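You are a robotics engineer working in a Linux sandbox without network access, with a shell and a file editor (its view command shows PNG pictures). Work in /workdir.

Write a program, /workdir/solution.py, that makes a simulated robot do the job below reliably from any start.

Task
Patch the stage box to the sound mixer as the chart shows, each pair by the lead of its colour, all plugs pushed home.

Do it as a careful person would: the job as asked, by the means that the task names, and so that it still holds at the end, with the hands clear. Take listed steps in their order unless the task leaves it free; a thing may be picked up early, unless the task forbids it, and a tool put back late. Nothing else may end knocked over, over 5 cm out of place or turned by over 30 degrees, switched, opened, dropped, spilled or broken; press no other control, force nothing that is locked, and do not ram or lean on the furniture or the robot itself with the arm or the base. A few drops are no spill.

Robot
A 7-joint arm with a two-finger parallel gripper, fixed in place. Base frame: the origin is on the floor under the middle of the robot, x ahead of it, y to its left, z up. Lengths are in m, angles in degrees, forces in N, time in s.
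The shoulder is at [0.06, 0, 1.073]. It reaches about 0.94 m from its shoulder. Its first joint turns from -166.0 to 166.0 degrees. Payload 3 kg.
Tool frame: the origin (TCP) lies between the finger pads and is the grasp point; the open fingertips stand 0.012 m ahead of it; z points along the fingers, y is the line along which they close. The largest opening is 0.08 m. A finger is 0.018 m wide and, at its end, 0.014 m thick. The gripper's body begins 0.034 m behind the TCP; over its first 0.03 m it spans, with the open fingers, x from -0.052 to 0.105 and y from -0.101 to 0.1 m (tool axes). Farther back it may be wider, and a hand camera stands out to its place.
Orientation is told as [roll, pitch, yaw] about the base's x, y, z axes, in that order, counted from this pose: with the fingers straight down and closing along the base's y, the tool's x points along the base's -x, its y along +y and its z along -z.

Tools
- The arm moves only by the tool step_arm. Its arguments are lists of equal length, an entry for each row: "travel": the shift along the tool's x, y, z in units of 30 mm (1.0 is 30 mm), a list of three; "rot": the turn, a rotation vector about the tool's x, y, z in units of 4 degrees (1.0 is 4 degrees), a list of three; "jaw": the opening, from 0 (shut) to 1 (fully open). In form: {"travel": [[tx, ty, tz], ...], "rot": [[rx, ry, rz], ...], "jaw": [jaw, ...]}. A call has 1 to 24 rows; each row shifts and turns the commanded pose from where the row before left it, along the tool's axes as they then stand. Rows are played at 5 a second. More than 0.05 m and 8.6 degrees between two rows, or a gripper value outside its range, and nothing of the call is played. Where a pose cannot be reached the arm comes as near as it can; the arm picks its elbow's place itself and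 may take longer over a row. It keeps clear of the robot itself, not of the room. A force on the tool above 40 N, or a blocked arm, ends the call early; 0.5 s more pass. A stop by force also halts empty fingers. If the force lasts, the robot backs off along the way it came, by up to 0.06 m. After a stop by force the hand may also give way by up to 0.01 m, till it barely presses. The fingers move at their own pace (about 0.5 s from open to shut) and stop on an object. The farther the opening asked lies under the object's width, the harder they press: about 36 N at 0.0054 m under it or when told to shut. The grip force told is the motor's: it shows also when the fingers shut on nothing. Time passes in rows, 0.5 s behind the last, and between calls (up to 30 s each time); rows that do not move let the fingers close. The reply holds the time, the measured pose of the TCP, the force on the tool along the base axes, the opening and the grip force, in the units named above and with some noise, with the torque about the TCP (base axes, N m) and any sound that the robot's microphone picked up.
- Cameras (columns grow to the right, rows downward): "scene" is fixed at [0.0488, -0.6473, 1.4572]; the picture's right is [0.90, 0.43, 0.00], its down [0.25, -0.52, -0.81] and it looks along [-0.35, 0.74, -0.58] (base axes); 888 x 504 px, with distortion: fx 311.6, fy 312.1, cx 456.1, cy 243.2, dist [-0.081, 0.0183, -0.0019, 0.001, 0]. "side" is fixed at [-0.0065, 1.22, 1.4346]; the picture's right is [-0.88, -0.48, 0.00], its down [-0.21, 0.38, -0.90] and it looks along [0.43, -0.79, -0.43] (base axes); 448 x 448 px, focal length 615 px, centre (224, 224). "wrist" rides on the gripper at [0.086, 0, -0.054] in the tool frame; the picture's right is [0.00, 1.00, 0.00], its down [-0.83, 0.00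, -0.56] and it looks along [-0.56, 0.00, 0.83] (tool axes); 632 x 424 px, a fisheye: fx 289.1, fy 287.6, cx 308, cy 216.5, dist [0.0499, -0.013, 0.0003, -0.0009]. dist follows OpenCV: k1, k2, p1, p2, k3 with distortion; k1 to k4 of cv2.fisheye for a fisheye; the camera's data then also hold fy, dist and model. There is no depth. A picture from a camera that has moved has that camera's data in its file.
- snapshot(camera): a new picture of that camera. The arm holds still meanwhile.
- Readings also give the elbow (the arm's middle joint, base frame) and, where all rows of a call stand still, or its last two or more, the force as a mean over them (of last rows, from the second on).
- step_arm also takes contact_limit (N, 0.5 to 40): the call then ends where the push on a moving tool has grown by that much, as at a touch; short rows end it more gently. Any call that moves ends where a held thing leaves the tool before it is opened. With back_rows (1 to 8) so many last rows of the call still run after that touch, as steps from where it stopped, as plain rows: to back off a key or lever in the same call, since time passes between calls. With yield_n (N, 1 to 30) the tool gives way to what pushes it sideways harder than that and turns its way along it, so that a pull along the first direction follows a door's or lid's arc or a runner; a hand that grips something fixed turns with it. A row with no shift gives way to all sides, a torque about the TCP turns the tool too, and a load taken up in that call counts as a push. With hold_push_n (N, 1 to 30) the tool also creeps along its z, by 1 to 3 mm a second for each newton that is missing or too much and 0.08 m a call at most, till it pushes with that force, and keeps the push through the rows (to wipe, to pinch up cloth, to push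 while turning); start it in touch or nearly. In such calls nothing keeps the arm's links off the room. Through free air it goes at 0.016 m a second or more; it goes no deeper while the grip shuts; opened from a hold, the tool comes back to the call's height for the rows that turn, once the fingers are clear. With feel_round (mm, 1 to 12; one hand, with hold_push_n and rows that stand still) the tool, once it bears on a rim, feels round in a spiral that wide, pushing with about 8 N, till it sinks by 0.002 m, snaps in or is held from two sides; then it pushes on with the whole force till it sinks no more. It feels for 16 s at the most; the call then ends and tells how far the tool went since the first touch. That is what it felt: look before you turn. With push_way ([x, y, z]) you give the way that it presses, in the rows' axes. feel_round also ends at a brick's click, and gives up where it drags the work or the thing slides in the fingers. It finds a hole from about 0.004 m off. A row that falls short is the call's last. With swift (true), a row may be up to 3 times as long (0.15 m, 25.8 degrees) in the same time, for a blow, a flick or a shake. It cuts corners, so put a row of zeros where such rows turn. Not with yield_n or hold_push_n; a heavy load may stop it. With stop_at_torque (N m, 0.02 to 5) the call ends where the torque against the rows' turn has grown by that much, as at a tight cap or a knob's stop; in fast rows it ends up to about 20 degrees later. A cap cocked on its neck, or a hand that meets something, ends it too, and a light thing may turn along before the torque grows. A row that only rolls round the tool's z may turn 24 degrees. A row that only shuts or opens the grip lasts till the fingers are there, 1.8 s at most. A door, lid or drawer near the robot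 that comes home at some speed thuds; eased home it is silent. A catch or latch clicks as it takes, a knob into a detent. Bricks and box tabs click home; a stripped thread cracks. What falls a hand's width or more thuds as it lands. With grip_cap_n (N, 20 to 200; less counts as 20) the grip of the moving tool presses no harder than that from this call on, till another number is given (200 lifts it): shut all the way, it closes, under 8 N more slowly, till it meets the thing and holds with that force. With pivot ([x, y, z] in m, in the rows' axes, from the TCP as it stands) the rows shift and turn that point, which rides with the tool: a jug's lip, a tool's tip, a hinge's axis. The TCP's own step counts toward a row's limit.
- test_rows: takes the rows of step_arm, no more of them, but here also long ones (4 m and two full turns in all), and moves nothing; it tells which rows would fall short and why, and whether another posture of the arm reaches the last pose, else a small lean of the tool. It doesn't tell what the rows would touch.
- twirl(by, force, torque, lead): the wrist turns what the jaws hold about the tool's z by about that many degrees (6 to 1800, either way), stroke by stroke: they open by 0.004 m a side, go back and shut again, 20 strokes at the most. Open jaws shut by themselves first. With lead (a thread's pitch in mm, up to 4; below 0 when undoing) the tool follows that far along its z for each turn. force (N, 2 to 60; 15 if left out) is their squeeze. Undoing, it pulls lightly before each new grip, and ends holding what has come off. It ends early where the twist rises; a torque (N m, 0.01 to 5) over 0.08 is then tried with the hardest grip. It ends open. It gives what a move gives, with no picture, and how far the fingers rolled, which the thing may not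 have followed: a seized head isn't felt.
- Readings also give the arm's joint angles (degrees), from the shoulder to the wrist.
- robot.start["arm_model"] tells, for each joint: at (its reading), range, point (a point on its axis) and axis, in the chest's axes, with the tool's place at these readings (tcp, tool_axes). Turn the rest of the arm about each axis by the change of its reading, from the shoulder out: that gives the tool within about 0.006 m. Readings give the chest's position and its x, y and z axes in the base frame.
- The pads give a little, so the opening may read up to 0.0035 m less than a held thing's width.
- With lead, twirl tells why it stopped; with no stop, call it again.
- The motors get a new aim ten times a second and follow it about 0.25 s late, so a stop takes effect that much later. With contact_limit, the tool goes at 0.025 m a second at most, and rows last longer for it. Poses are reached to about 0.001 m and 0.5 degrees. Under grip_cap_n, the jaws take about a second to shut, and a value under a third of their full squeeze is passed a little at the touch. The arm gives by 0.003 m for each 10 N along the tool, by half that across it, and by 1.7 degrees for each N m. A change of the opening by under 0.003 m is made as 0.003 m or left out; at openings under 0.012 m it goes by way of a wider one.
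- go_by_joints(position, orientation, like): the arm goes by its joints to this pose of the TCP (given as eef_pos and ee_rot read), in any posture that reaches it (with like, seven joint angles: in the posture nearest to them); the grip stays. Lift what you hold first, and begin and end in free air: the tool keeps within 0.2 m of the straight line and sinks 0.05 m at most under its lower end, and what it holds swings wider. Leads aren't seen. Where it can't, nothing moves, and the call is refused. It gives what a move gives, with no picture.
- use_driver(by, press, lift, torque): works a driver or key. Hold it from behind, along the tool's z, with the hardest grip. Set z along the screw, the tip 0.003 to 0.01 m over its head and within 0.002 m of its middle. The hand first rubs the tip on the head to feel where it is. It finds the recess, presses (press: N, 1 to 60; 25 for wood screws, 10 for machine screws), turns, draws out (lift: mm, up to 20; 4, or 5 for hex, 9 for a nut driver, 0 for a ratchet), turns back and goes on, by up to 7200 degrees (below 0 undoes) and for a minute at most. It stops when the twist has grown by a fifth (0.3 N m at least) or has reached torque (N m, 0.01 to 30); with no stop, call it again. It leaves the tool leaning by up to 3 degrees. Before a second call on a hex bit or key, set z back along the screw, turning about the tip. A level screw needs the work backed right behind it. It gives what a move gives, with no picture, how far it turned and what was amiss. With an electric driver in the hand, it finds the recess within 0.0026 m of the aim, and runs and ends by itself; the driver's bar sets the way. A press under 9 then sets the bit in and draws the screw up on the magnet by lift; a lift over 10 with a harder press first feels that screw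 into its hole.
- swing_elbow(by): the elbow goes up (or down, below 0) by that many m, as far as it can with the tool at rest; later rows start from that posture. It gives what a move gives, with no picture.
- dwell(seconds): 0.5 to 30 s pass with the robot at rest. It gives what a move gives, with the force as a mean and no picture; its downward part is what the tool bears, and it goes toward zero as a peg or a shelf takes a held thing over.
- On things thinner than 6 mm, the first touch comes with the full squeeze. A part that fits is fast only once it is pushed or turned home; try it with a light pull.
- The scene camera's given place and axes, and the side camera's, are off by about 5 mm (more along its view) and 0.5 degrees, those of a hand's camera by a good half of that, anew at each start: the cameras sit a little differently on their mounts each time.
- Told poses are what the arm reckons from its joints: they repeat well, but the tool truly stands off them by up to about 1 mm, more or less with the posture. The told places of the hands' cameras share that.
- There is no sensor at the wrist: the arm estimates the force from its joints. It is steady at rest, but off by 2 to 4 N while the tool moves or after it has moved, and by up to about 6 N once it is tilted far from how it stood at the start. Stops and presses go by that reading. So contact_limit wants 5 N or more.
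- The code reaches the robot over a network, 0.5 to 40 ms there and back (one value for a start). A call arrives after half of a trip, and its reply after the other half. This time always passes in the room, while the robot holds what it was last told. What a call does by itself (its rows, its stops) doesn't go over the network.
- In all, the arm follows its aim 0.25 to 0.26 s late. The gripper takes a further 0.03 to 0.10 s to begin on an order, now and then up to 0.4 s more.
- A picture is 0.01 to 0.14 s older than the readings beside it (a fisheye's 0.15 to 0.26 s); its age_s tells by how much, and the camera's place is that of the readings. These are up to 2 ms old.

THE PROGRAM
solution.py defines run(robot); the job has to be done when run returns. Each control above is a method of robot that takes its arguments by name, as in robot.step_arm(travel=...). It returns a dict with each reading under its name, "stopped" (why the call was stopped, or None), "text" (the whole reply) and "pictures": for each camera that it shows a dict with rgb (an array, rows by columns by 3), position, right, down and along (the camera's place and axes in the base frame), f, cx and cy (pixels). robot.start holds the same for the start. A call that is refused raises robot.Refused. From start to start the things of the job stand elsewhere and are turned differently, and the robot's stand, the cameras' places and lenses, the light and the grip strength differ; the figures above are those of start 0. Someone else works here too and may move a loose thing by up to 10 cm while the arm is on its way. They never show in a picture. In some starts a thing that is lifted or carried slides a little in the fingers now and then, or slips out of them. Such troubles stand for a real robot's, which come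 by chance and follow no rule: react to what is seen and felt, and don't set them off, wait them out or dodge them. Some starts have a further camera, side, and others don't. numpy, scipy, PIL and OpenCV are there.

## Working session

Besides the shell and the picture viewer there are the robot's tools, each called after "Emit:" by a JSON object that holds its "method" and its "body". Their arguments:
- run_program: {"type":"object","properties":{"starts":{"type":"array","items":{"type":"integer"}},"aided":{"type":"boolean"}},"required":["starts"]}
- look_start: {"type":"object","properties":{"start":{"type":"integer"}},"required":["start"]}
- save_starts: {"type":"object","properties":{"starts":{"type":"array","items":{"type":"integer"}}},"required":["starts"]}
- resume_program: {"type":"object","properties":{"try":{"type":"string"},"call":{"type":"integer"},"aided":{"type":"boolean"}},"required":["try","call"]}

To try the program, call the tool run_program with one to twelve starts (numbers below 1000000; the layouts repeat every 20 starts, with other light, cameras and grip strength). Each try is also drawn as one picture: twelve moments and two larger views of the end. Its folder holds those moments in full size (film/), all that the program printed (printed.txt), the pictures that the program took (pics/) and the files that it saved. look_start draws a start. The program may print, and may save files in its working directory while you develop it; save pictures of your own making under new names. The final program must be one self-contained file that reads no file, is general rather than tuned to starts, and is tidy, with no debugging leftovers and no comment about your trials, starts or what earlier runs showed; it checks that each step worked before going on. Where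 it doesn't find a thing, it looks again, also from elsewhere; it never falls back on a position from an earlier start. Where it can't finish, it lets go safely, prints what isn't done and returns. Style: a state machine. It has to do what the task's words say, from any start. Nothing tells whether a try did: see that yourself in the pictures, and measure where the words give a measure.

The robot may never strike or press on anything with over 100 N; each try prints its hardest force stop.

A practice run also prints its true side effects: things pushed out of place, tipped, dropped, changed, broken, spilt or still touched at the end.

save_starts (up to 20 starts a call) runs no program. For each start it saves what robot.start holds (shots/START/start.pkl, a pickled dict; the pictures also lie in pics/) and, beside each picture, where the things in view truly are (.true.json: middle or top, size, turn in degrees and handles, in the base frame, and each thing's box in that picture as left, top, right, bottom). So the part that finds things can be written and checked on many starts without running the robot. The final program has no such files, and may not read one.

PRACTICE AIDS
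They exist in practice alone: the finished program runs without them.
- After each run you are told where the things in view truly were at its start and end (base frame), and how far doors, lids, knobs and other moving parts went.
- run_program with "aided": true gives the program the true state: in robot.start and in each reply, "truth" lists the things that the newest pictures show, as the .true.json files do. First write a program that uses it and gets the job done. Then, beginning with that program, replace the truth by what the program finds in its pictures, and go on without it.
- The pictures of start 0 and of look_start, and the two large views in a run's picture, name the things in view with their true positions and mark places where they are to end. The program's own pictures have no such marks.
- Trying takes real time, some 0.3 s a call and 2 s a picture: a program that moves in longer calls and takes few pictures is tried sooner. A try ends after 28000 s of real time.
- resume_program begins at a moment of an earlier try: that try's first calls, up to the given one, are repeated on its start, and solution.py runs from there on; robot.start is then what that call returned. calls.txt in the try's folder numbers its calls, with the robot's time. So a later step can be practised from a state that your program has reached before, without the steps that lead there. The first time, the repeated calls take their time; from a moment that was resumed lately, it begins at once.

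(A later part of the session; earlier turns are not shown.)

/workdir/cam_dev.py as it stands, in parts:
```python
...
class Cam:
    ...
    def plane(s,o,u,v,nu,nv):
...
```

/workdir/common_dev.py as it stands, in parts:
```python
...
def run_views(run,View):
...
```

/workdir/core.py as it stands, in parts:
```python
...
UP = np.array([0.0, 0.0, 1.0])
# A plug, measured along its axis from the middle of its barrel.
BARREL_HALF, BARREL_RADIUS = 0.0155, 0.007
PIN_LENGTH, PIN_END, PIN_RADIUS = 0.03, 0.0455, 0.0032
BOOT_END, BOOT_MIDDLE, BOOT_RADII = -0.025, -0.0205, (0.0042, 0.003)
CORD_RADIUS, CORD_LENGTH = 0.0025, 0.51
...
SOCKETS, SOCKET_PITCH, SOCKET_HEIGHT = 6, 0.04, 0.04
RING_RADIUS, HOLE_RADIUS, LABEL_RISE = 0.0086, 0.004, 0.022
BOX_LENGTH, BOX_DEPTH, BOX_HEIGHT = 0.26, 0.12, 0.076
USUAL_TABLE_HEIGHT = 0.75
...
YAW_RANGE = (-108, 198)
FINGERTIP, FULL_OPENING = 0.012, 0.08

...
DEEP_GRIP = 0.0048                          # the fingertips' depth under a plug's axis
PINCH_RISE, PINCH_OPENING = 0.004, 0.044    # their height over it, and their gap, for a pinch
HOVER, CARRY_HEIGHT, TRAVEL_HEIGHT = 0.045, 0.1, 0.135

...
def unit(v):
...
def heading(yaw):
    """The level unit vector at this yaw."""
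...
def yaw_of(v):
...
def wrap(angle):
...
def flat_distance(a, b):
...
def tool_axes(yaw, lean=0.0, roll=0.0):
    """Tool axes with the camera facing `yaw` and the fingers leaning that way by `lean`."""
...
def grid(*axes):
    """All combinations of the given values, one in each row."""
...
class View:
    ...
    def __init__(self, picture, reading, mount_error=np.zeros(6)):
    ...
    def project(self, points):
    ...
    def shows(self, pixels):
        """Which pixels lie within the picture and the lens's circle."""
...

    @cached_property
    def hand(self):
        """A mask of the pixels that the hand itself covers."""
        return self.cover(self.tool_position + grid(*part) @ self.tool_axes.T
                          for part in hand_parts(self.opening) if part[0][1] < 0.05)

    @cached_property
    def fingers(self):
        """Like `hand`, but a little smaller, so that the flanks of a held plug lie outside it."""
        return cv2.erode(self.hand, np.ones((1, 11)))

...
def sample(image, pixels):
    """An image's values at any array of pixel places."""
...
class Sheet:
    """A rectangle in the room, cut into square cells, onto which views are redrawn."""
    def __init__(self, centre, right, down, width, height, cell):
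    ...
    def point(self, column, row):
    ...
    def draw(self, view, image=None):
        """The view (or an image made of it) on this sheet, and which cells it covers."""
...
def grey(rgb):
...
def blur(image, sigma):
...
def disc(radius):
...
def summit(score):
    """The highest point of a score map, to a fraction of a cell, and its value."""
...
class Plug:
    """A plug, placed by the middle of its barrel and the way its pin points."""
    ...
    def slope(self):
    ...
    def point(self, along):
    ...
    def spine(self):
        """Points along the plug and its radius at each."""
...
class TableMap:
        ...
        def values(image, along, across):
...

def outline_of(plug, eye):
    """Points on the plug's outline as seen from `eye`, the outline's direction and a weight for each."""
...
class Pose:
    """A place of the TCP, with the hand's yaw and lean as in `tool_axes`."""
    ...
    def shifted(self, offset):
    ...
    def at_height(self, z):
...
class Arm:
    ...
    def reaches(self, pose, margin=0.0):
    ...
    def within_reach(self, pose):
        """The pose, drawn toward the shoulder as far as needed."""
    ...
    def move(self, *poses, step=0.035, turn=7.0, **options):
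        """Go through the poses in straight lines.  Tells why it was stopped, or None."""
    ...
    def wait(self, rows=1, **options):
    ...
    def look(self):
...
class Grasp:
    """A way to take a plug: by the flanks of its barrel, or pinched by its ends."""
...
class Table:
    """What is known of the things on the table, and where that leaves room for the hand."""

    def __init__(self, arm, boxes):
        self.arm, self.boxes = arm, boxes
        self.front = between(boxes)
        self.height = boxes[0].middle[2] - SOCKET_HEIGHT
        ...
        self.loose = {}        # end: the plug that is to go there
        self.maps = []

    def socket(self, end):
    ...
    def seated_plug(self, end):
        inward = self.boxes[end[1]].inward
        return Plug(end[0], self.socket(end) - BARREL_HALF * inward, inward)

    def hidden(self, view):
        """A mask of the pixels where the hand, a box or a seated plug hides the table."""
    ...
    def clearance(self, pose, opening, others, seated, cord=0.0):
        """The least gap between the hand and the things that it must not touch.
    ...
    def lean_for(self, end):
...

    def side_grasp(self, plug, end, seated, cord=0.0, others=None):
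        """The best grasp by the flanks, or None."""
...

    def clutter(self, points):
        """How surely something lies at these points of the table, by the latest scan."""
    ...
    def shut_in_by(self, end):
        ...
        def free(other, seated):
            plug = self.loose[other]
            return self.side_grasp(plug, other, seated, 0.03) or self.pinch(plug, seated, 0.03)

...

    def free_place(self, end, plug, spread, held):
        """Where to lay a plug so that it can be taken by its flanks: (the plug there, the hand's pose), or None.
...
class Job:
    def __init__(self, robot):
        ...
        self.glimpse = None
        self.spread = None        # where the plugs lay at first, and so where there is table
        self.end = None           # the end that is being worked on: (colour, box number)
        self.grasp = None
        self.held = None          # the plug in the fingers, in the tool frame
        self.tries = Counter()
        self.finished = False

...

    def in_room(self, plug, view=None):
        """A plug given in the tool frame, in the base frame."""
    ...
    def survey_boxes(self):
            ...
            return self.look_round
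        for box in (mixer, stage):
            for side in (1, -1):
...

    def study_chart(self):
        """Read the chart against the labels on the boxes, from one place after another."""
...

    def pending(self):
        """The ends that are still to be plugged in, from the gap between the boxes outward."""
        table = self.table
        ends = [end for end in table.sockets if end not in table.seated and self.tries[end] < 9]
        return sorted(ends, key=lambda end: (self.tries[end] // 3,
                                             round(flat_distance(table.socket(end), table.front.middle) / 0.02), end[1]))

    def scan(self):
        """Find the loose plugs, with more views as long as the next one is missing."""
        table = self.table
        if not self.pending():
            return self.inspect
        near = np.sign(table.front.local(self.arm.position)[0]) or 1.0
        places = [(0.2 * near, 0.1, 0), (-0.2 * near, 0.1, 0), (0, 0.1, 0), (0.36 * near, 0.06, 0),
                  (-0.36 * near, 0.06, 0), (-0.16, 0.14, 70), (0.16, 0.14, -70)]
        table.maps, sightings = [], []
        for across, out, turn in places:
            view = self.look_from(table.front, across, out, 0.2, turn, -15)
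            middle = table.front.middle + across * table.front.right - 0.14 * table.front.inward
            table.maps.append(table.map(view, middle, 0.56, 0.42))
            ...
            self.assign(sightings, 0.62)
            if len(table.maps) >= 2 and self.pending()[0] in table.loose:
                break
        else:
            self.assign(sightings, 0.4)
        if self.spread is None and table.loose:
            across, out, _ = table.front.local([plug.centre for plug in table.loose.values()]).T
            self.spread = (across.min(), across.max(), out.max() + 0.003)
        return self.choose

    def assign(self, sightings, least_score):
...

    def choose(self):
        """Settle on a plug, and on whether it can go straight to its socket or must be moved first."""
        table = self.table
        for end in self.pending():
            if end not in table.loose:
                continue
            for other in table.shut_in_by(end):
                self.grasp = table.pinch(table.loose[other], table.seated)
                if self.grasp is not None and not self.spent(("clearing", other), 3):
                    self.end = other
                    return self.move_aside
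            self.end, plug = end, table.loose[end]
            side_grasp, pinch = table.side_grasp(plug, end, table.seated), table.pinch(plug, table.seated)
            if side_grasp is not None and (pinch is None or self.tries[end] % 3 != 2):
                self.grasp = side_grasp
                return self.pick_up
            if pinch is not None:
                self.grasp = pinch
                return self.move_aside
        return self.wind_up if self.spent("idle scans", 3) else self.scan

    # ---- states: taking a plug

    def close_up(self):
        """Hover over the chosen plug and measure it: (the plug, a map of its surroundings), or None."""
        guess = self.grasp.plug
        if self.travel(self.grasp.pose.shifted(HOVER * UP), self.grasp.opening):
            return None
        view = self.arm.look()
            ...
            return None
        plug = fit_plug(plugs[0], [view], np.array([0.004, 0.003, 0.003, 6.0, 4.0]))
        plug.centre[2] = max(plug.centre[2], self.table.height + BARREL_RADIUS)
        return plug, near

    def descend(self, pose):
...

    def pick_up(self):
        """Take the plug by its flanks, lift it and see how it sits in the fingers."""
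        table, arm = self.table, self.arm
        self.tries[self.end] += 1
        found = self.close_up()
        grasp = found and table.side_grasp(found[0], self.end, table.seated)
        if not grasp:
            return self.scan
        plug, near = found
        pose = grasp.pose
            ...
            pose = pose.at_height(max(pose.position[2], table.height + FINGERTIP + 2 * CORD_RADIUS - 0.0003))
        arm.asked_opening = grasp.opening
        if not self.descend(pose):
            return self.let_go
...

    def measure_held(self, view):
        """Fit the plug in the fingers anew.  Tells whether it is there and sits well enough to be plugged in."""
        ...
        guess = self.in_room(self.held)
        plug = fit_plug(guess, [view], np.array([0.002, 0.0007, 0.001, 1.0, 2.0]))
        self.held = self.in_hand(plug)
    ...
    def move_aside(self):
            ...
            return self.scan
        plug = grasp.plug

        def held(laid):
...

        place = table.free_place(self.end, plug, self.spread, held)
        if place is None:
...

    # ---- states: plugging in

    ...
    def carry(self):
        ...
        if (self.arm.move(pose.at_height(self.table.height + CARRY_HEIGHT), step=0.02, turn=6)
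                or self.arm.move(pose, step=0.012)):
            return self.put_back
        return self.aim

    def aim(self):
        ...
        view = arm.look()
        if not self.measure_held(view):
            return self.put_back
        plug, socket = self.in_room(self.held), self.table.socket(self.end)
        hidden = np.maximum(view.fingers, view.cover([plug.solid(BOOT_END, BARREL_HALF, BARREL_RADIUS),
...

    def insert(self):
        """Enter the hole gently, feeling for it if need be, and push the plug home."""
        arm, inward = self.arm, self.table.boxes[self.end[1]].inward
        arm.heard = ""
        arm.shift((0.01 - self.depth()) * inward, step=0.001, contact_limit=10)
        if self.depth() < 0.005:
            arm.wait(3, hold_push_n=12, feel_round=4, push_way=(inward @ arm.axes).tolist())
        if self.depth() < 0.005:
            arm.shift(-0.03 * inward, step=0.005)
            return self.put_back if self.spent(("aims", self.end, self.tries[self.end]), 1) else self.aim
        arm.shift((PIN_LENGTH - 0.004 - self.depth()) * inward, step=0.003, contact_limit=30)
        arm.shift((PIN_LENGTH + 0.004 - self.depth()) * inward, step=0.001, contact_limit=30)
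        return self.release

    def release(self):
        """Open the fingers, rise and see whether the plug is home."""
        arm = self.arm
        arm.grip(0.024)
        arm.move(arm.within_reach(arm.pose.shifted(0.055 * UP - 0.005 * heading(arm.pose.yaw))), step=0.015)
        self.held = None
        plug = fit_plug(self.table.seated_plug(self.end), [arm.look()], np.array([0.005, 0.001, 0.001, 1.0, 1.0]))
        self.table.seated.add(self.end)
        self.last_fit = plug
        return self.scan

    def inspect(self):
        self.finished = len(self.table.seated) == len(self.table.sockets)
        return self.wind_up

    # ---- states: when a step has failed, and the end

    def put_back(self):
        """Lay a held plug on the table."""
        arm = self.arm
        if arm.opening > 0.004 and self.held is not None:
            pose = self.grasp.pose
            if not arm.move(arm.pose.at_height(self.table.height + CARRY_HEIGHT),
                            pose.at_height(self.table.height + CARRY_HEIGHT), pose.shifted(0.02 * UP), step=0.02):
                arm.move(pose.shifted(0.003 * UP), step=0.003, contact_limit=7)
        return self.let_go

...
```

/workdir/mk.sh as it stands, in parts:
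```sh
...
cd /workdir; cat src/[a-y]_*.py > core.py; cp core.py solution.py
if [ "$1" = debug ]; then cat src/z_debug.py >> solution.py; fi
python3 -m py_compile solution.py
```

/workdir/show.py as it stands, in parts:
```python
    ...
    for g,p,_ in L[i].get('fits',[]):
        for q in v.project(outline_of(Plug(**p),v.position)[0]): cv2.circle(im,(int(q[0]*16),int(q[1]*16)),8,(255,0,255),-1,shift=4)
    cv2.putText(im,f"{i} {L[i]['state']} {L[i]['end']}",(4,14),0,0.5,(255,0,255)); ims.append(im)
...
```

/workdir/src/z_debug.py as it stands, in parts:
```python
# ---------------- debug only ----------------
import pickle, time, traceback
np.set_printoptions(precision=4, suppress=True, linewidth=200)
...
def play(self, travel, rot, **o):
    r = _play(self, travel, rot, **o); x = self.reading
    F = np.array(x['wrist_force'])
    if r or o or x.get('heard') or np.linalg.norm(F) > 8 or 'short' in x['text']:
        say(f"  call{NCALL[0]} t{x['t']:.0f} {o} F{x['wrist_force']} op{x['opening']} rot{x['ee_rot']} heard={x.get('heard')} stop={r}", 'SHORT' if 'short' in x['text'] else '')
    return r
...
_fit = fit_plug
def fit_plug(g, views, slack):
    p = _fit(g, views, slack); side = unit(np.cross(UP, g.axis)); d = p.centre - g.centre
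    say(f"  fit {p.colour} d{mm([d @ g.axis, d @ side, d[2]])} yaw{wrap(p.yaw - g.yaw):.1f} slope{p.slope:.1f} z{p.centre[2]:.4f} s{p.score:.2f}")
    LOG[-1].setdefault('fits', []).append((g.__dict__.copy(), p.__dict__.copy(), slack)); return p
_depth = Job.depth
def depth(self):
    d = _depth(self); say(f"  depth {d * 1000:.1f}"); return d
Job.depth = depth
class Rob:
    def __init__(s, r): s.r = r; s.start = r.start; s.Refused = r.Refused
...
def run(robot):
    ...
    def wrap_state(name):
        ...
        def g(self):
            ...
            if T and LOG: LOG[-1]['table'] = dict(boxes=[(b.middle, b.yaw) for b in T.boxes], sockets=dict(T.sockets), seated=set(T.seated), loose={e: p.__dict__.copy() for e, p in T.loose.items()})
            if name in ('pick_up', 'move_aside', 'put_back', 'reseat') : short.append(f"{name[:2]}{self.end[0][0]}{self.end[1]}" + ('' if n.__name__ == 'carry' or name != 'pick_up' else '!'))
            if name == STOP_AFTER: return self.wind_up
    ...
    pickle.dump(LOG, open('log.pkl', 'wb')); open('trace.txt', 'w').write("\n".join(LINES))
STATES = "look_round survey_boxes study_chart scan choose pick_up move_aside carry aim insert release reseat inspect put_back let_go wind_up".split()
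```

View /workdir/view/a.png

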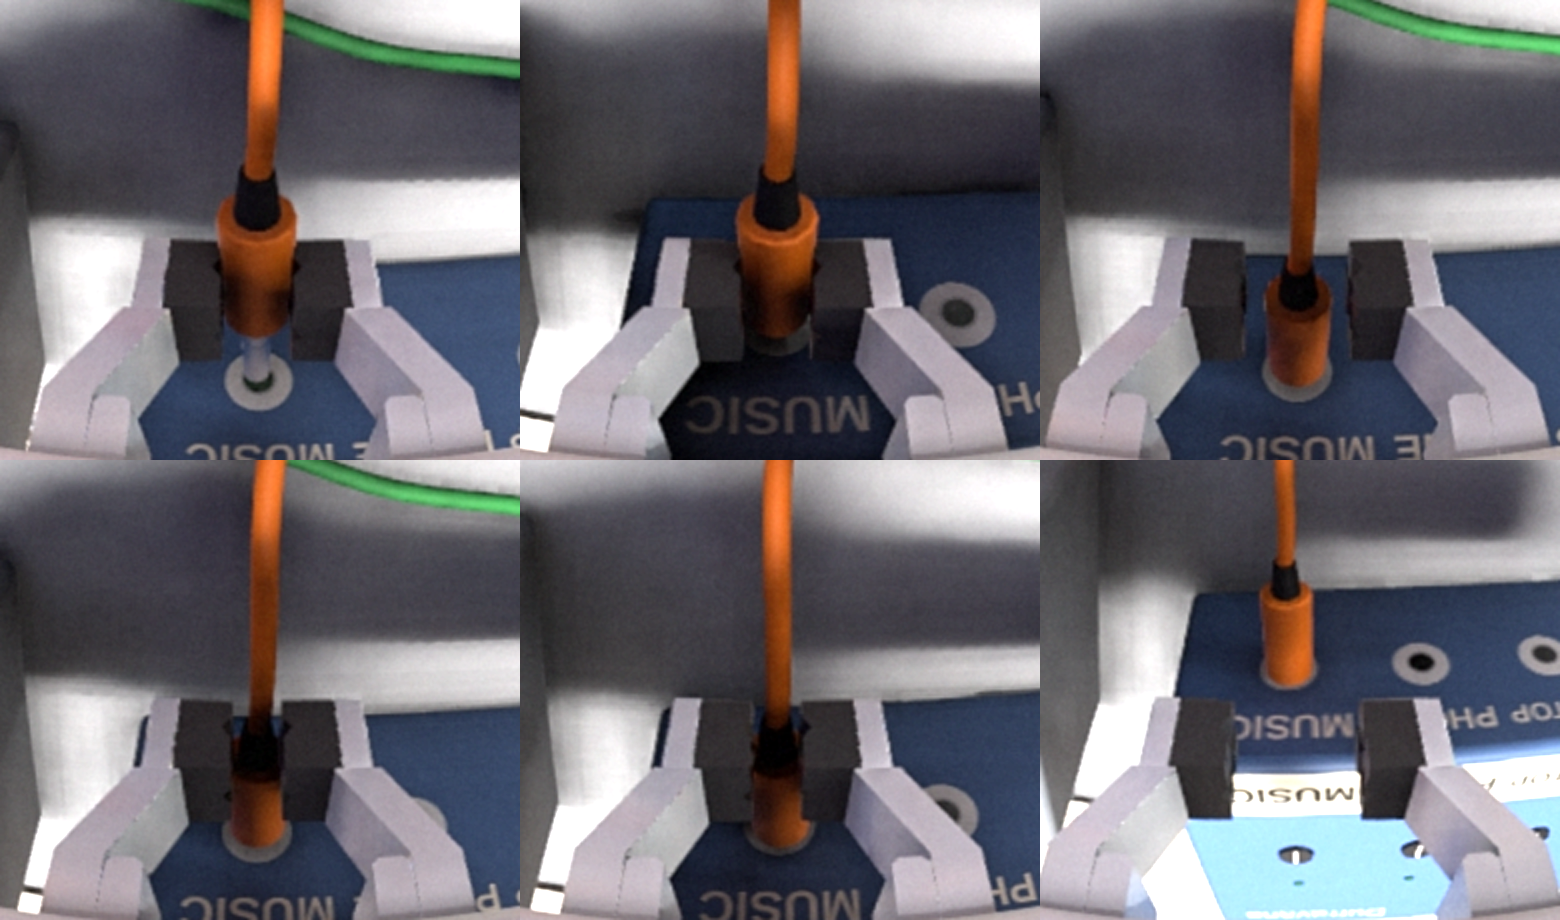

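```bash
cd /workdir
python3 - <<'E'
s=open('src/d_plugs.py').read()
old=s[s.index('def outline_of'):]
new='''def outline_of(plug, eye, pin=True):
    """Points on the plug's outline as seen from `eye`, the outline's direction and a weight for each."""
    sight = eye - plug.centre
    towards = sight - (sight @ plug.axis) * plug.axis
    distance, towards = np.linalg.norm(towards), unit(towards)
    side = np.cross(plug.axis, towards)
    from_behind = -(sight @ plug.axis) > 0.3 * distance

    def flanks(alongs, radius, weight):
        angle = np.degrees(np.arccos(min(radius / distance, 0.9)))
        return [(along, radius, sign * angle, 0, weight) for along in alongs for sign in (-1, 1)]

    def arc(along, radius, angles, weight):
        return [(along, radius, sign * angle, 1, weight) for angle in angles for sign in (-1, 1)]

    parts = flanks(np.linspace(-0.0135, 0.0135, 9), P['r'], 1.0)
    parts += arc(P['front'], P['r'], (10, 30, 45, 60) if from_behind else (40, 50, 60, 70), 1.0)
    parts += arc(P['rear'], P['rr'], (110, 120, 130, 140) if from_behind else (40, 50, 60, 70), 1.0)
    if pin:
        parts += flanks(np.linspace(0.032, 0.042, 4), P['pr'], 0.3) + arc(P['tip'], P['tr'], (10, 35), 0.7)
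    along, radius, angle, round_about, weights = np.array(parts).T[:, :, None]
    cos, sin = np.cos(np.radians(angle)), np.sin(np.radians(angle))
    points = plug.centre + along * plug.axis + radius * (cos * towards + sin * side)
    return points, np.where(round_about, cos * side - sin * towards, plug.axis), weights[:, 0]

P=dict(r=0.0069,front=0.0153,rear=-0.0148,rr=0.0068,pr=0.003,tip=0.045,tr=0.0028)

def edges_along(plug, view, offsets, pin):
    """The outline's pixels and normals, the strength of edges at offsets across it, and the points' weights."""
    points, tangents, weights = outline_of(plug, view.position, pin)
    pixels = view.project(points)
    normals = unit(view.project(points + 1e-4 * tangents) - pixels)[:, ::-1] * [-1, 1]
    profile = sample(view.tones, pixels[:, None] + offsets[:, None] * normals[:, None])
    light = sample(view.light, pixels)[:, None]
    strength = np.linalg.norm(np.gradient(profile, offsets, axis=1), axis=-1) / light
    return pixels, normals, strength, weights * (view.shows(pixels) & (sample(view.fingers, pixels) < 0.5))


def fit_plug(guess, view, slack, pin=True):
    """Move a plug till its outline lies on the edges in a view.

    `slack` is how far the guess may be off: along the plug, sideways, up, in yaw and in slope.
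    The result's score is the share of the outline that has an edge under it.
    """
    side = unit(np.cross(UP, guess.axis))
    up = np.cross(guess.axis, side)
    offsets = np.arange(-8, 8.01, 0.25)

    def moved(x):
        shift, turn = (x * slack)[:3], np.radians((x * slack)[3:])
        return Plug(guess.colour, guess.centre + shift @ [guess.axis, side, up], unit(guess.axis + turn @ [side, up]))

    def support(x):
        _, _, strength, weights = edges_along(moved(x), view, np.linspace(-1, 1, 5), pin)
        return weights @ np.tanh(strength.max(1) / 0.12) / max(weights.sum(), 1.0)

    def refine(x):
        for reach in (3.0, 2.5, 2.0, 1.5, 1.2, 1.0, 1.0):
            pixels, normals, strength, weights = edges_along(moved(x), view, offsets, pin)
            nearness = np.exp(-0.5 * (offsets / reach) ** 2)
            pull = strength ** 3 * nearness + 1e-12
            miss = pull @ offsets / pull.sum(1)
            slopes = np.stack([((view.project(outline_of(moved(x + step), view.position, pin)[0]) - pixels)
                                * normals).sum(1) / 0.01 for step in 0.01 * np.eye(5)], 1)
            trust = weights * np.tanh((strength * nearness).max(1) / 0.12) / (0.3 + (miss / reach) ** 2)
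            x = x + np.linalg.solve(np.eye(5) + slopes.T @ (slopes * trust[:, None]), slopes.T @ (miss * trust) - x)
        return x

    fits = [refine(np.array([along, 0, 0, 0, 0.0])) for along in (0, -1, 1, -2, 2)]
    best = max(fits, key=lambda x: support(x) - 0.002 * x @ x)
    plug = moved(best)
    plug.score = float(support(best))
    return plug


'''
s=s.replace(old,new)
open('src/d_plugs.py','w').write(s)
s=open('src/a_head.py').read()
old=s[s.index('    @cached_property\n    def tones'):s.index('    @cached_property\n    def shares')]
s=s.replace(old,'''    @cached_property
    def tones(self):
        return blur(self.rgb.astype(np.float32), 0.6)

    @cached_property
    def light(self):
        """The brightness round each pixel, against which its edges are weighed."""
        return blur(grey(self.rgb), 4.0) + 25

''')
open('src/a_head.py','w').write(s)
E
./mk.sh; cat > t11.py <<'E'
from common_dev import *
import core,sys
from core import *
np.set_printoptions(precision=2,suppress=True,linewidth=200)
D=[]
for run in sys.argv[1:]:
  L,V=run_views(run,View)
  T=[l for l in L[1:] if 'table' in l][0]['table']; dz=T['boxes'][0][0][2]-.78
  for i in range(1,len(L)):
    if 'fits' in L[i] and L[i]['truth']:
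        g,p,sl=L[i]['fits'][-1]; g=Plug(**g)
        t=[x for x in L[i]['truth'] if x['name']==g.colour+' plug' and flat_distance(x['centre'],g.point(.01))<.02]
        if t:
            v=V[i]; st=L[i]['state']
            if st=='pick_up' and v.opening<.016: st='lifted'
            D.append((st,v,g,t[0],dz,i))
def ev(show=False):
    R={}
    for st,v,g,t,dz,i in D:
        p=fit_plug(g,v,np.array([.004,.003,.004,5,5.]),pin=st not in('release','press'))
        d=p.point(.01)-np.array(t['centre'])-dz*UP
        e=[d@g.axis*1e3,d@np.cross(UP,g.axis)*1e3,d[2]*1e3,p.slope if t['tilt']==90 else np.nan,p.score]
        R.setdefault(st,[]).append(e)
        if show: print(i,st,g.colour,np.array(e),t['tilt'])
    for st in R: print(f'{st:10s}',len(R[st]),np.nanmean(R[st],0),np.nanstd(R[st],0))
if __name__=='__main__':
    ev()
    for k,x in (('r',.0068),('r',.007),('tip',.044),('front',.015)):
        o=core.P[k]; core.P[k]=x; print(k,x); ev(); core.P[k]=o
E
python3 t11.py 008
```

```text
move_aside 7 [-0.23  0.51 -1.03 -1.74  0.94] [0.46 1.05 0.98 1.7  0.03]
pick_up    10 [ 1.34 -0.32 -1.72 -1.2   0.88] [0.68 0.37 0.92 0.54 0.05]
lifted     8 [ 0.97 -0.33 -0.87 -1.01  0.95] [0.58 0.3  0.45 0.64 0.04]
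aim        8 [ 2.24 -0.5  -1.15   nan  0.91] [0.48 0.28 0.31  nan 0.05]
release    8 [ 0.9  -0.46  0.27  0.47  0.92] [1.2  0.42 2.62 4.6  0.05]
r 0.0068
move_aside 7 [-0.25  0.48 -0.78 -2.11  0.94] [0.48 1.02 1.03 1.79 0.03]
pick_up    10 [ 1.03 -0.31 -0.74 -1.65  0.88] [0.88 0.37 1.24 0.74 0.05]
lifted     8 [ 0.3  -0.34 -0.35 -1.43  0.95] [0.61 0.3  0.46 0.67 0.04]
aim        8 [ 1.55 -0.5  -0.65   nan  0.91] [0.49 0.28 0.28  nan 0.05]
release    8 [ 0.14 -0.46  1.23 -0.73  0.92] [1.23 0.42 2.59 4.53 0.05]
r 0.007
move_aside 7 [-0.22  0.54 -1.28 -1.41  0.94] [0.45 1.13 0.96 1.61 0.03]
pick_up    10 [ 2.24 -0.31 -2.68 -0.74  0.88] [0.72 0.37 0.91 0.73 0.05]
lifted     8 [ 1.65 -0.32 -1.4  -0.55  0.95] [0.55 0.3  0.43 0.59 0.04]
aim        8 [ 2.92 -0.49 -1.67   nan  0.91] [0.45 0.29 0.31  nan 0.05]
release    8 [ 1.65 -0.46 -0.71  1.67  0.92] [1.18 0.43 2.67 4.62 0.05]
tip 0.044
move_aside 7 [-0.06  0.13 -0.55  0.56  0.94] [0.42 0.77 0.8  1.52 0.03]
pick_up    10 [ 1.79 -0.32 -2.04 -0.23  0.88] [0.75 0.38 1.01 0.86 0.05]
lifted     8 [ 1.31 -0.33 -1.05 -0.5   0.95] [0.71 0.31 0.48 1.   0.04]
aim        8 [ 2.49 -0.5  -1.2    nan  0.91] [0.47 0.28 0.39  nan 0.05]
release    8 [ 0.9  -0.46  0.27  0.47  0.92] [1.2  0.42 2.62 4.6  0.05]
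front 0.015
move_aside 7 [-0.17  0.32 -0.45 -2.74  0.94] [0.5  1.06 1.16 1.69 0.03]
pick_up    10 [ 1.68 -0.31 -1.35 -1.31  0.88] [1.08 0.37 1.16 0.66 0.05]
lifted     8 [ 0.71 -0.33 -0.6  -1.05  0.95] [0.52 0.31 0.44 0.59 0.04]
aim        8 [ 1.98 -0.51 -0.92   nan  0.91] [0.5  0.29 0.24  nan 0.05]
release    8 [ 0.91 -0.47  0.64  1.38  0.92] [1.23 0.42 2.69 4.52 0.05]/workdir/t11.py:25: RuntimeWarning: Mean of empty slice
  for st in R: print(f'{st:10s}',len(R[st]),np.nanmean(R[st],0),np.nanstd(R[st],0))
numpy/lib/_nanfunctions_impl.py:2015: RuntimeWarning: Degrees of freedom <= 0 for slice.
  var = nanvar(a, axis=axis, dtype=dtype, out=out, ddof=ddof,
```

```bash
cd /workdir && awk '/^pick_up \(.green., 0\)/,/^scan/' runs/008_start3/trace.txt | cut -c1-200 | head -24; grep -B3 -m1 "^pick_up ('green', 0)" runs/008_start3/trace.txt | cut -c1-200; awk '/^move_aside \(.green/,/^choose/' runs/008_start3/trace.txt | cut -c1-200 | grep -v pic
```

```text
pick_up ('green', 0) call253 t350
  pic 57
  fit green d[2.7, -0.3, -5.1] yaw-0.9 slope-1.8 z0.7428 s0.92
scan  call256 t354
pick_up ('green', 0) call263 t364
  pic 60
  fit green d[1.8, -0.2, -4.2] yaw-1.4 slope-1.3 z0.7437 s0.92
scan  call266 t369
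pick_up ('green', 0) call471 t667
  pic 113
  fit green d[1.8, -0.5, -4.0] yaw-0.7 slope-1.7 z0.7439 s0.93
  call476 t678 {'contact_limit': 9} F[-0.9, 0.9, 0.3] op0.0275 rot[0.2, -2.3, 132.5] heard=None stop=None 
  call477 t679 {'grip_cap_n': 200} F[0.9, 1.3, 0.6] op0.0125 rot[0.0, -2.6, 132.5] heard=None stop=None 
  pic 114
  fit green d[-0.9, -0.4, -1.9] yaw0.0 slope-1.8 z0.8298 s0.94
carry ('green', 0) call479 t681
aim ('green', 0) call481 t686
  pic 115
  fit green d[1.3, 0.0, -1.1] yaw0.2 slope2.6 z0.7802 s0.94
  held [-1.8, -0.3, 12.8] [-0.9997  0.0049  0.0251] hole [-0.0, 0.0, 1.5]
insert ('green', 0) call484 t689
  depth -3.7
  call485 t692 {'contact_limit': 10} F[-3.7, -3.5, 0.1] op0.0125 rot[-0.1, -1.1, 54.8] heard=None stop=None 
  depth 8.4
  pic 56
   r0:0.96(-376,119,93) o1:1.00(299,157,-56) g1:0.97(209,35,-87) g0:0.96(-350,83,94) b1:0.98(325,91,-58)
choose  call253 t350
pick_up ('green', 0) call253 t350
move_aside ('green', 0) call273 t378
  fit green d[0.6, -0.8, -3.2] yaw-1.2 slope-2.2 z0.7447 s0.94
  call278 t387 {'contact_limit': 9} F[0.5, 2.2, 0.0] op0.0438 rot[0.0, -10.0, 40.9] heard=None stop=None 
  call279 t388 {'grip_cap_n': 20} F[1.2, -2.5, -0.2] op0.029 rot[0.0, -10.0, 40.5] heard=None stop=None 
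  call281 t395 {'contact_limit': 7} F[1.4, 0.0, 0.6] op0.029 rot[0.0, -10.2, 56.0] heard=None stop=None 
let_go ('green', 0) call281 t395
scan  call283 t398
   r0:0.96(-376,119,92) o1:1.00(299,157,-57) g0:0.98(-289,208,115) g1:0.95(223,35,-88) b1:0.98(325,91,-60)
choose  call290 t407
move_aside ('green', 1) call290 t407
  fit green d[-0.3, 6.0, -2.0] yaw4.4 slope-1.0 z0.7459 s0.98
  call295 t414 {'contact_limit': 9} F[-1.9, 0.9, 0.7] op0.0429 rot[-0.2, -18.2, 43.5] heard=None stop=None 
  call296 t416 {'grip_cap_n': 20} F[-2.1, 0.7, 0.7] op0.0293 rot[-0.2, -18.2, 43.5] heard=None stop=None 
  call298 t423 {'contact_limit': 7} F[-1.4, -1.8, 1.5] op0.0293 rot[0.0, -18.3, 34.2] heard=None stop=None 
let_go ('green', 1) call298 t423
scan  call300 t426
   r0:0.96(-376,119,93) o1:1.00(300,159,-51) g0:0.99(-293,208,118) g1:0.88(199,186,-108) b1:0.98(325,91,-59)
choose  call307 t433
```

```bash
cd /workdir && python3 - <<'E'
def sub(path, pairs):
    s=open(path).read()
    for a,b in pairs:
        if isinstance(a,tuple):
            i=s.index(a[0]); j=s.index(a[1],i) if a[1] else len(s); s=s[:i]+b+s[j:]
        else:
            assert a in s,(path,a); s=s.replace(a,b)
    open(path,'w').write(s)
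open('edit.py','w').write('''def sub(path, pairs):
    s=open(path).read()
    for a,b in pairs:
        if isinstance(a,tuple):
            i=s.index(a[0]); j=s.index(a[1],i) if a[1] else len(s); s=s[:i]+b+s[j:]
        else:
            assert a in s,(path,a); s=s.replace(a,b)
    open(path,'w').write(s)
''')
sub('src/a_head.py',[("BARREL_HALF, BARREL_RADIUS = 0.0155, 0.007","BARREL_HALF, BARREL_RADIUS = 0.0152, 0.007"),
("PIN_LENGTH, PIN_END, PIN_RADIUS = 0.03, 0.0455, 0.0032","PIN_END, PIN_RADIUS = 0.045, 0.0032"),
("BOOT_END, BOOT_MIDDLE, BOOT_RADII = -0.025, -0.0205, (0.0042, 0.003)","BOOT_END, BOOT_MIDDLE = -0.025, -0.0205"),
("BOX_LENGTH, BOX_DEPTH,","HOME_DEPTH = 0.032                          # of a pin's tip behind the ring\nBOX_LENGTH, BOX_DEPTH,"),
])
sub('src/d_plugs.py',[("P=dict(r=0.0069,front=0.0153,rear=-0.0148,rr=0.0068,pr=0.003,tip=0.045,tr=0.0028)","P=dict(r=0.00675,front=0.0151,rear=-0.0148,rr=0.0067,pr=0.003,tip=0.044,tr=0.0028)")])
s=open('src/b_boxes.py').read()
s+='''def top_marks(view, box, margin=0.0):
    """The print and the knobs on a box's top, as seen from straight above."""
    centre = box.middle + BOX_DEPTH / 2 * box.inward + (BOX_HEIGHT - SOCKET_HEIGHT) * UP
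    sheet = Sheet(centre, box.right, -box.inward, BOX_LENGTH - 0.01 + 2 * margin, BOX_DEPTH - 0.01 + 2 * margin, 0.001)
    image, covered = sheet.draw(view, np.log(grey(view.rgb) + 25))
    seen = cv2.erode((covered & (sheet.draw(view, view.hand)[0] < 0.5)).astype(np.uint8), disc(5))
    return (blur(image, 1.0) - blur(image, 4.0)) * seen


def track_box(view, box, marks):
    """Where a box stands now, by the marks on its top, or None if they don't show."""
    def search(box, margin, turns):
        results = []
        for turn in turns:
            turned = Box(box.middle, box.yaw + turn)
            place, value = summit(cv2.matchTemplate(top_marks(view, turned, margin), marks, cv2.TM_CCORR_NORMED))
            shift = place * 0.001 - margin
            results.append((value, Box(box.middle + shift @ [turned.right, -turned.inward], turned.yaw)))
        return max(results, key=lambda result: result[0])

    value, found = search(box, 0.015, np.arange(-4, 4.1, 1))
    if value < 0.6:
        found = search(box, 0.12, np.arange(-36, 37, 2))[1]
    value, found = search(found, 0.005, np.arange(-1, 1.1, 0.125))
    return found if value > 0.5 else None


'''
open('src/b_boxes.py','w').write(s)
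sub('src/f_room.py',[
('''    def __init__(self, arm, boxes):
        self.arm, self.boxes = arm, boxes
''','''    def __init__(self, arm, boxes, marks):
        self.arm, self.boxes, self.marks = arm, boxes, marks
'''),
('''        self.maps = []
''','''        self.maps = []         # of the latest scan
        self.hull = None       # round the plugs as they lay at first: there surely is table
'''),
("self.socket(end) - BARREL_HALF * inward, inward)","self.socket(end) + (HOME_DEPTH - PIN_END) * inward, inward)"),
('''    def hidden(self, view):''','''    def track_boxes(self, view):
        """Follow a box that is in view, since a push may shift it."""
        for number, box in enumerate(self.boxes):
            if abs(box.local(view.position)[0]) < 0.16:
                found = track_box(view, box, self.marks[number])
                ends = [0, SOCKETS - 1]
                if found is not None and np.linalg.norm(found.socket(ends) - box.socket(ends), axis=-1).max() > 0.001:
                    self.boxes[number] = found

    def hidden(self, view):'''),
(('    def side_grasp','    def clutter'),'''    def side_grasp(self, plug, end, seated, spare=0.0, cord=0.0, others=None):
        """The best grasp by the flanks that leaves some room and reach to spare, or None."""
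        others = self.others(plug) if others is None else others
        side = unit(np.cross(UP, plug.axis))
        lean = self.lean_for(end) + plug.slope
        best = None
        for opening, aside, along in itertools.product((0.028, 0.024, 0.02), (0, -1, 1), (-0.002, -0.005, 0.001)):
            grip = plug.point(along) + aside * (opening / 2 - 0.0095) * side
            pose = Pose(grip + (FINGERTIP - DEEP_GRIP) * UP, plug.yaw, lean)
            if not self.arm.reaches(pose, 2 * spare):
                continue
            room = self.clearance(pose, opening, others, seated, cord)
            if best is None or room > best.room + 0.0005:
                best = Grasp(plug, pose, opening, room)
            if room > 0.002 + spare or room < -0.012:
                break
        return best if best is not None and best.room > spare - 0.001 else None

    def pinch(self, plug, seated, spare=0.0, cord=0.0):
        """The best grasp by the ends of the barrel, or None."""
        best = None
        facing = 90 if heading(plug.yaw + 90) @ self.front.inward > 0 else -90
        ways = [(facing, lean) for lean in (0, 10, 18, 24)] + [(-facing, lean) for lean in (0, -10, -20, -30)]
        for aside, (turn, lean) in itertools.product((0, -0.003, 0.003), ways):
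            axes = tool_axes(plug.yaw + turn, lean)
            position = plug.centre - (FINGERTIP + PINCH_RISE) * axes[:, 2] + aside * axes[:, 0]
            pose = Pose(position + BARREL_HALF * abs(plug.axis[2]) * UP, plug.yaw + turn, lean)
            if not self.arm.reaches(pose, 2 * spare):
                continue
            room = self.clearance(pose, PINCH_OPENING, self.others(plug), seated, cord)
            if best is None or room > best.room + 0.001:
                best = Grasp(plug, pose, PINCH_OPENING, room)
            if room > 0.002:
                break
        return best if best is not None and best.room > spare - 0.003 else None

'''),
("return self.side_grasp(plug, other, seated, 0.03) or self.pinch(plug, seated, 0.03)","return self.side_grasp(plug, other, seated, SPARE, 0.03) or self.pinch(plug, seated, SPARE, 0.03)"),
(('    def free_place',None),'''    def free_place(self, end, plug, held):
        """The hand's pose for laying a plug where it can be taken by its flanks, or None.

        `held` gives the hand's pose for a plug's place.
        """
        partner = (end[0], 1 - end[1])
        if partner in self.seated:
            anchor = self.seated_plug(partner).point(-0.11)
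        else:
            anchor = self.loose[partner].centre if partner in self.loose else plug.point(-CORD_LENGTH)
        span = flat_distance(plug.centre, anchor)
        swing = 0.5 * np.clip(wrap(plug.yaw - yaw_of(plug.centre - anchor)), -60, 60)
        others = self.others(plug)
        places = []
        for across, out in grid(np.arange(-0.15, 0.151, 0.015), np.arange(-0.09, 0.21, 0.005)):
            centre = plug.centre + across * self.front.right - out * self.front.inward
            centre[2] = self.height + BARREL_RADIUS
            from_boxes = min(box.distance(centre) for box in self.boxes)
            from_edge = cv2.pointPolygonTest(self.hull, centre[:2].tolist(), True)
            if from_edge < 0 or from_boxes < 0.09:
                continue
            laid = Plug(plug.colour, centre, heading(yaw_of(centre - anchor) + swing))
            under = self.clutter(laid.point(np.linspace(BOOT_END, PIN_END, 15))).mean()
            beside = self.clutter(centre + grid([-0.008, 0, 0.008], np.linspace(-0.016, 0.016, 11))
                                  @ [laid.axis, np.cross(UP, laid.axis)]).mean()
            gap = min([np.linalg.norm(laid.spine()[0][:, None] - other.spine()[0], axis=-1).min() for other in others
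                       if flat_distance(other.centre, centre) < 0.12] + [0.04])
            places.append((flat_distance(centre, plug.centre) + abs(flat_distance(centre, anchor) - span)
                           + 0.15 * under + 0.1 * beside + 4 * (0.04 - gap)
                           + 2 * max(0.15 - from_boxes, 0) + 2 * max(0.025 - from_edge, 0), laid))
        for _, laid in sorted(places, key=lambda place: place[0])[:200]:
            pose = held(laid)
            turned = [Plug(laid.colour, laid.centre, heading(laid.yaw + turn)) for turn in (0, -15, 15)]
            if (self.arm.reaches(pose) and self.clearance(pose, PINCH_OPENING, others, self.seated) > 0.002
                    and all(self.side_grasp(each, end, self.seated, SPARE, 0.0, others) for each in turned)):
                return pose
        return None


'''),
])
sub('src/a_head.py',[("HOVER, CARRY_HEIGHT,","SPARE = 0.002                               # room for the error of a plug's place in a scan\nHOVER, CARRY_HEIGHT,")])
sub('src/g_job.py',[
("        self.spread = None        # where the plugs lay at first, and so where there is table\n",""),
('''        self.tries = Counter()
''','''        self.hole = None          # where the hole of its socket was seen
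        self.proud = None         # a plug that is in its socket, but not home
        self.tries = Counter()
'''),
("def in_room(self, plug, view=None):","def in_room(self, plug):"),
(("        for box in (mixer, stage):","    def study_chart"),'''        from_above = []
        for box in (mixer, stage):
            for side in (1, -1):
                self.views.append(self.look_from(box, 0.03 * side, 0.06, 0.13, turn=32 * side, lean=20))
            from_above.insert(0, self.look_from(box, 0, 0.1, 0.2, lean=-15))
        boxes = [stage, mixer]
        for search in (0.009, 0.005, 0.003):
            boxes, self.arm.mount_error, miss = calibrate(self.views + from_above, boxes, self.arm.mount_error, search)
        if miss > 0.7:
            self.arm.mount_error = np.zeros(6)
            return self.look_round
        self.table = Table(self.arm, boxes, [top_marks(view, box) for view, box in zip(from_above, boxes)])
        return self.study_chart

'''),
(("    def pending","    def scan"),'''    def pending(self):
        """The ends that are still to be plugged in, in the order of their turns.

        The cords bow out toward the table's edge, so the two leads nearest to it are made fast first.
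        The rest go from the gap between the boxes outward, which keeps the cords off the loose plugs.
        """
        table = self.table

        def turn(end):
            partner = (end[0], 1 - end[1])
            from_gap = [flat_distance(table.socket(each), table.front.middle) for each in (end, partner)]
            fastens = end[0] in table.outer_leads and partner not in table.seated and from_gap[0] <= from_gap[1]
            return (self.tries["failed", end] // 2, table.outer_leads.index(end[0]) if fastens else 9, from_gap[0])

        return sorted((end for end in table.sockets if end not in table.seated and self.tries["failed", end] < 8), key=turn)

'''),
('''            middle = table.front.middle + across''','''            table.track_boxes(view)
            middle = table.front.middle + across'''),
('''            if len(table.maps) >= 2 and self.pending()[0] in table.loose:
                break
        else:
            self.assign(sightings, 0.4)
        if self.spread is None and table.loose:
            across, out, _ = table.front.local([plug.centre for plug in table.loose.values()]).T
            self.spread = (across.min(), across.max(), out.max() + 0.003)
        return self.choose
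''','''            wanted = table.sockets if table.hull is None else self.pending()[:1]
            if len(table.maps) >= 2 and all(end in table.loose for end in wanted):
                break
        else:
            self.assign(sightings, 0.4)
        if table.hull is None and len(table.loose) > 2:
            table.note_first_places()
        return self.choose
'''),
(("    def choose","    # ---- states: taking"),'''    def choose(self):
        """Settle on a plug, and on whether it can go straight to its socket or must be moved first."""
        table = self.table
        for end in self.pending():
            if end not in table.loose:
                continue
            for other in table.shut_in_by(end):
                self.grasp = table.pinch(table.loose[other], table.seated, SPARE)
                if self.grasp is not None and not self.spent(("clearings", other), 3):
                    self.end = other
                    return self.move_aside
            self.end, plug = end, table.loose[end]
            side_grasp = table.side_grasp(plug, end, table.seated, SPARE)
            pinch = table.pinch(plug, table.seated, SPARE)
            if side_grasp is not None and (pinch is None or self.tries["picks", end] < 2):
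                self.grasp = side_grasp
                return self.pick_up
            if pinch is not None:
                self.grasp = pinch
                return self.move_aside
        return self.inspect if self.spent("idle scans", 3) else self.scan

    def failed(self, state):
        """Count a failure against the end in hand, and go on with a state."""
        self.tries["failed", self.end] += 1
        return state

'''),
('''        plug = fit_plug(plugs[0], [view], np.array([0.004, 0.003, 0.003, 6.0, 4.0]))
        plug.centre[2] = max(plug.centre[2], self.table.height + BARREL_RADIUS)
        return plug, near
''','''        plug = fit_plug(plugs[0], view, np.array([0.003, 0.003, 0.003, 6.0, 3.0]))
        if plug.centre[2] < plugs[0].centre[2] + 0.0015:
            plug = fit_plug(plugs[0], view, np.array([0.002, 0.002, 1e-5, 6.0, 0.01]))
        return plug, near
'''),
(("    def pick_up","        plug, near = found"),'''    def pick_up(self):
        """Take the plug by its flanks, lift it and see how it sits in the fingers."""
        table, arm = self.table, self.arm
        self.tries["picks", self.end] += 1
        found = self.close_up()
        grasp = found and table.side_grasp(found[0], self.end, table.seated)
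        if not grasp:
            return self.failed(self.scan)
'''),
(("        arm.asked_opening = grasp.opening\n","    def measure_held"),'''        self.grasp, arm.asked_opening = Grasp(plug, pose, grasp.opening, grasp.room), grasp.opening
        if not self.descend(pose):
            return self.failed(self.let_go)
        centre = (plug.centre - arm.position) @ arm.axes * [1, 0, 1]
        self.held = Plug(plug.colour, centre, unit(plug.axis @ arm.axes * [1, 0, 1]))
        arm.grip(0.0, grip_cap_n=200)
        if not self.holding_barrel():
            return self.failed(self.let_go)
        stopped = arm.move(arm.within_reach(pose.at_height(table.height + CARRY_HEIGHT)), step=0.015)
        return self.failed(self.put_back) if stopped or not self.measure_held(arm.look()) else self.carry

'''),
("plug = fit_plug(guess, [view], np.array([0.002, 0.0007, 0.001, 1.0, 2.0]))","plug = fit_plug(guess, view, np.array([0.003, 0.0007, 0.0015, 1.0, 3.0]))"),
(("        self.tries[self.end] += 1\n        found = self.close_up()\n        grasp = found and table.pinch","        plug = grasp.plug"),'''        found = self.close_up()
        grasp = found and table.pinch(found[0], table.seated)
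        if not grasp:
            return self.failed(self.scan)
'''),
(("        place = table.free_place","    # ---- states: plugging"),'''        place = table.free_place(self.end, plug, held)
        if place is None:
            return self.failed(self.scan)
        if not self.descend(grasp.pose):
            return self.failed(self.let_go)
        arm.grip(0.0, grip_cap_n=20)
        high = table.height + 0.06
        if not 0.026 < arm.opening < 0.034 or arm.move(grasp.pose.at_height(high), place.at_height(high),
                                                       place.shifted(0.015 * UP), step=0.012, turn=4):
            return self.failed(self.let_go)
        arm.move(place.shifted(0.001 * UP), step=0.003, contact_limit=7)
        self.tries["picks", self.end] = 0
        return self.failed(self.let_go) if self.spent(("moves", self.end), 2) else self.let_go

'''),
('''                or self.arm.move(pose, step=0.012)):
            return self.put_back
''','''                or self.arm.move(pose, step=0.005, contact_limit=12)):
            return self.failed(self.put_back)
'''),
('''        if not self.measure_held(view):
            return self.put_back
''','''        if not self.measure_held(view):
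            return self.failed(self.put_back)
'''),
(("    def insert","    # ---- states: when"),'''    def insert(self):
        """Enter the hole gently, feeling for it if need be, and push the plug in."""
        arm, inward = self.arm, self.table.boxes[self.end[1]].inward
        arm.heard = ""
        arm.shift((0.01 - self.depth()) * inward, step=0.001, contact_limit=10)
        if self.depth() < 0.005:
            arm.wait(3, hold_push_n=10, feel_round=4, push_way=(inward @ arm.axes).tolist())
        if self.depth() < 0.005:
            arm.shift(-0.03 * inward, step=0.005)
            return self.failed(self.put_back) if self.spent(("aims", self.end), 1) else self.aim
        arm.shift((HOME_DEPTH - 0.008 - self.depth()) * inward, step=0.002, contact_limit=15)
        self.push_home(HOME_DEPTH + 0.001 - self.depth())
        return self.release

    def push_home(self, way):
        """Push on by small steps and stop just after the snap, lest the box be shoved along."""
        arm, inward = self.arm, self.table.boxes[self.end[1]].inward
        start = arm.position
        for _ in range(20):
            snapped = "snap" in arm.heard
            if (arm.shift(0.0012 * inward) or snapped or (arm.position - start) @ inward > way
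                    or -inward @ arm.reading["wrist_force"] > 32):
                break

    def gap(self, end, view):
        """How far a plug in its socket is from home, or None if it isn't seen there."""
        home = self.table.seated_plug(end)
        plug = fit_plug(Plug(end[0], home.point(-0.004), home.axis), view,
                        np.array([0.003, 0.0007, 0.0005, 1.0, 0.5]), pin=False)
        return float((home.centre - plug.centre) @ home.axis) if plug.score > 0.6 else None

    def release(self):
        """Open the fingers, rise and see whether the plug is home."""
        arm, table, end = self.arm, self.table, self.end
        arm.grip(0.022)
        self.held = None
        above = Pose(table.seated_plug(end).point(-0.01) + 0.065 * UP, table.boxes[end[1]].yaw, table.lean_for(end))
        arm.move(arm.pose.shifted(0.025 * UP), arm.within_reach(above), step=0.015)
        self.proud = self.gap(end, arm.look())
        if "snap" not in arm.heard:
            if self.proud is None:
                return self.failed(self.scan)
            if not self.spent(("presses", end), 1 if self.proud < 0.0015 else 3):
                return self.press
        table.seated.add(end)
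        return self.scan

    def press(self):
        """Push a plug home by the back of its barrel, with the fingers nearly shut round its boot."""
        arm, table = self.arm, self.table
        home, lead_in = table.seated_plug(self.end), 0.004
        behind = home.point(-self.proud - BARREL_HALF - lead_in - FINGER_HALF_WIDTH)
        pose = Pose(behind + (FINGERTIP - 0.007) * UP, home.yaw, table.lean_for(self.end))
        if arm.position[2] > pose.position[2] + 0.07 or flat_distance(arm.position, behind) > 0.05:
            self.travel(pose.shifted(0.05 * UP), 0.022)
        if self.descend(pose):
            arm.grip(0.0095)
            arm.heard = ""
            arm.shift((lead_in - 0.001) * home.axis)
            self.push_home(max(self.proud, 0) + 0.005)
            arm.shift(-0.008 * home.axis, step=0.004)
        return self.release

    def inspect(self):
        """Look at every socket once more, as one lead may have tugged at another."""
        table = self.table
        self.finished = len(table.seated) == len(table.sockets)
        for number, box in enumerate(table.boxes):
            table.track_boxes(self.look_from(box, 0, 0.1, 0.2, lean=-15))
            for half in (-1, 1):
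                view = self.look_from(table.boxes[number], 0.06 * half, 0.025, TRAVEL_HEIGHT, lean=4)
                for end in [end for end in table.seated if end[1] == number and (table.sockets[end] - 2.5) * half > 0]:
                    self.gap(end, view)
        return self.wind_up

'''),
])
sub('src/a_head.py',[("FINGERTIP, FULL_OPENING = 0.012, 0.08","FINGERTIP, FINGER_HALF_WIDTH, FULL_OPENING = 0.012, 0.009, 0.08")])
sub('src/f_room.py',[("        self.hull = None       # round the plugs as they lay at first: there surely is table\n",
"        self.hull = None       # round the plugs as they lay at first: there surely is table\n        self.outer_leads = []  # the colours of those that lay nearest to its edge\n"),
("    def track_boxes",'''    def note_first_places(self):
        self.hull = cv2.convexHull(np.float32([plug.centre[:2] for plug in self.loose.values()]))
        out = {colour: np.mean([self.front.local(plug.centre)[1] for plug in self.loose.values() if plug.colour == colour])
               for colour, _ in self.loose}
        self.outer_leads = sorted(out, key=out.get, reverse=True)[:2]

    def track_boxes''')])
sub('src/z_debug.py',[("def fit_plug(g, views, slack):\n    p = _fit(g, views, slack)","def fit_plug(g, view, slack, pin=True):\n    p = _fit(g, view, slack, pin)"),
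("(g.__dict__.copy(), p.__dict__.copy(), slack)","(copy.deepcopy(g.__dict__), copy.deepcopy(p.__dict__), slack)"),("import pickle, time,","import copy, pickle, time,"),
("_depth = Job.depth\ndef depth(self):\n    d = _depth(self); say(f\"  depth {d * 1000:.1f}\"); return d\nJob.depth = depth\n",'''_gap = Job.gap
def gap(self, end, view):
    d = _gap(self, end, view); say(f"  gap {end} {d if d is None else round(d * 1000, 1)} heard={self.arm.heard}"); return d
Job.gap = gap
_push = Job.push_home
def push_home(self, way):
    QUIET[0] = []; inward = self.table.boxes[self.end[1]].inward; p0 = self.arm.position; d0 = self.depth() if self.held else 0
    _push(self, way); R = QUIET[0]; QUIET[0] = None
    say(f"  push from {d0 * 1000:.1f} way {way * 1000:.1f}:", ' '.join(f"{(np.array(x['eef_pos']) - p0) @ inward * 1000:.1f}/{-inward @ x['wrist_force']:.0f}{'*' if x.get('heard') else ''}" for x in R), 'grip', R[-1]['grip_force'])
Job.push_home = push_home
QUIET = [None]
_track = track_box
def track_box(view, box, marks):
    f = _track(view, box, marks); e = [0, 5]
    if f is None or np.abs(f.socket(e) - box.socket(e)).max() > 0.0007: say('  track', None if f is None else (mm(box.local(f.socket(e))[:, :2] - box.local(box.socket(e))[:, :2])))
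    return f
'''),
("    F = np.array(x['wrist_force'])\n","    F = np.array(x['wrist_force'])\n    if QUIET[0] is not None: QUIET[0].append(x); return r\n"),
("if r or o or x.get('heard')","if r or 'grip_cap_n' in o or 'feel_round' in o or x.get('heard')"),
("'put_back', 'reseat')","'put_back', 'press')"),("release reseat inspect","release press inspect"),
])
E
sed -i 's/outline_of(Plug(\*\*p),v.position)/outline_of(Plug(**p),v.position,L[i]["state"] not in ("release","inspect"))/' show.py; ./mk.sh debug; python3 -m pyflakes core.py 2>/dev/null | head
```

```text
(no output)
```

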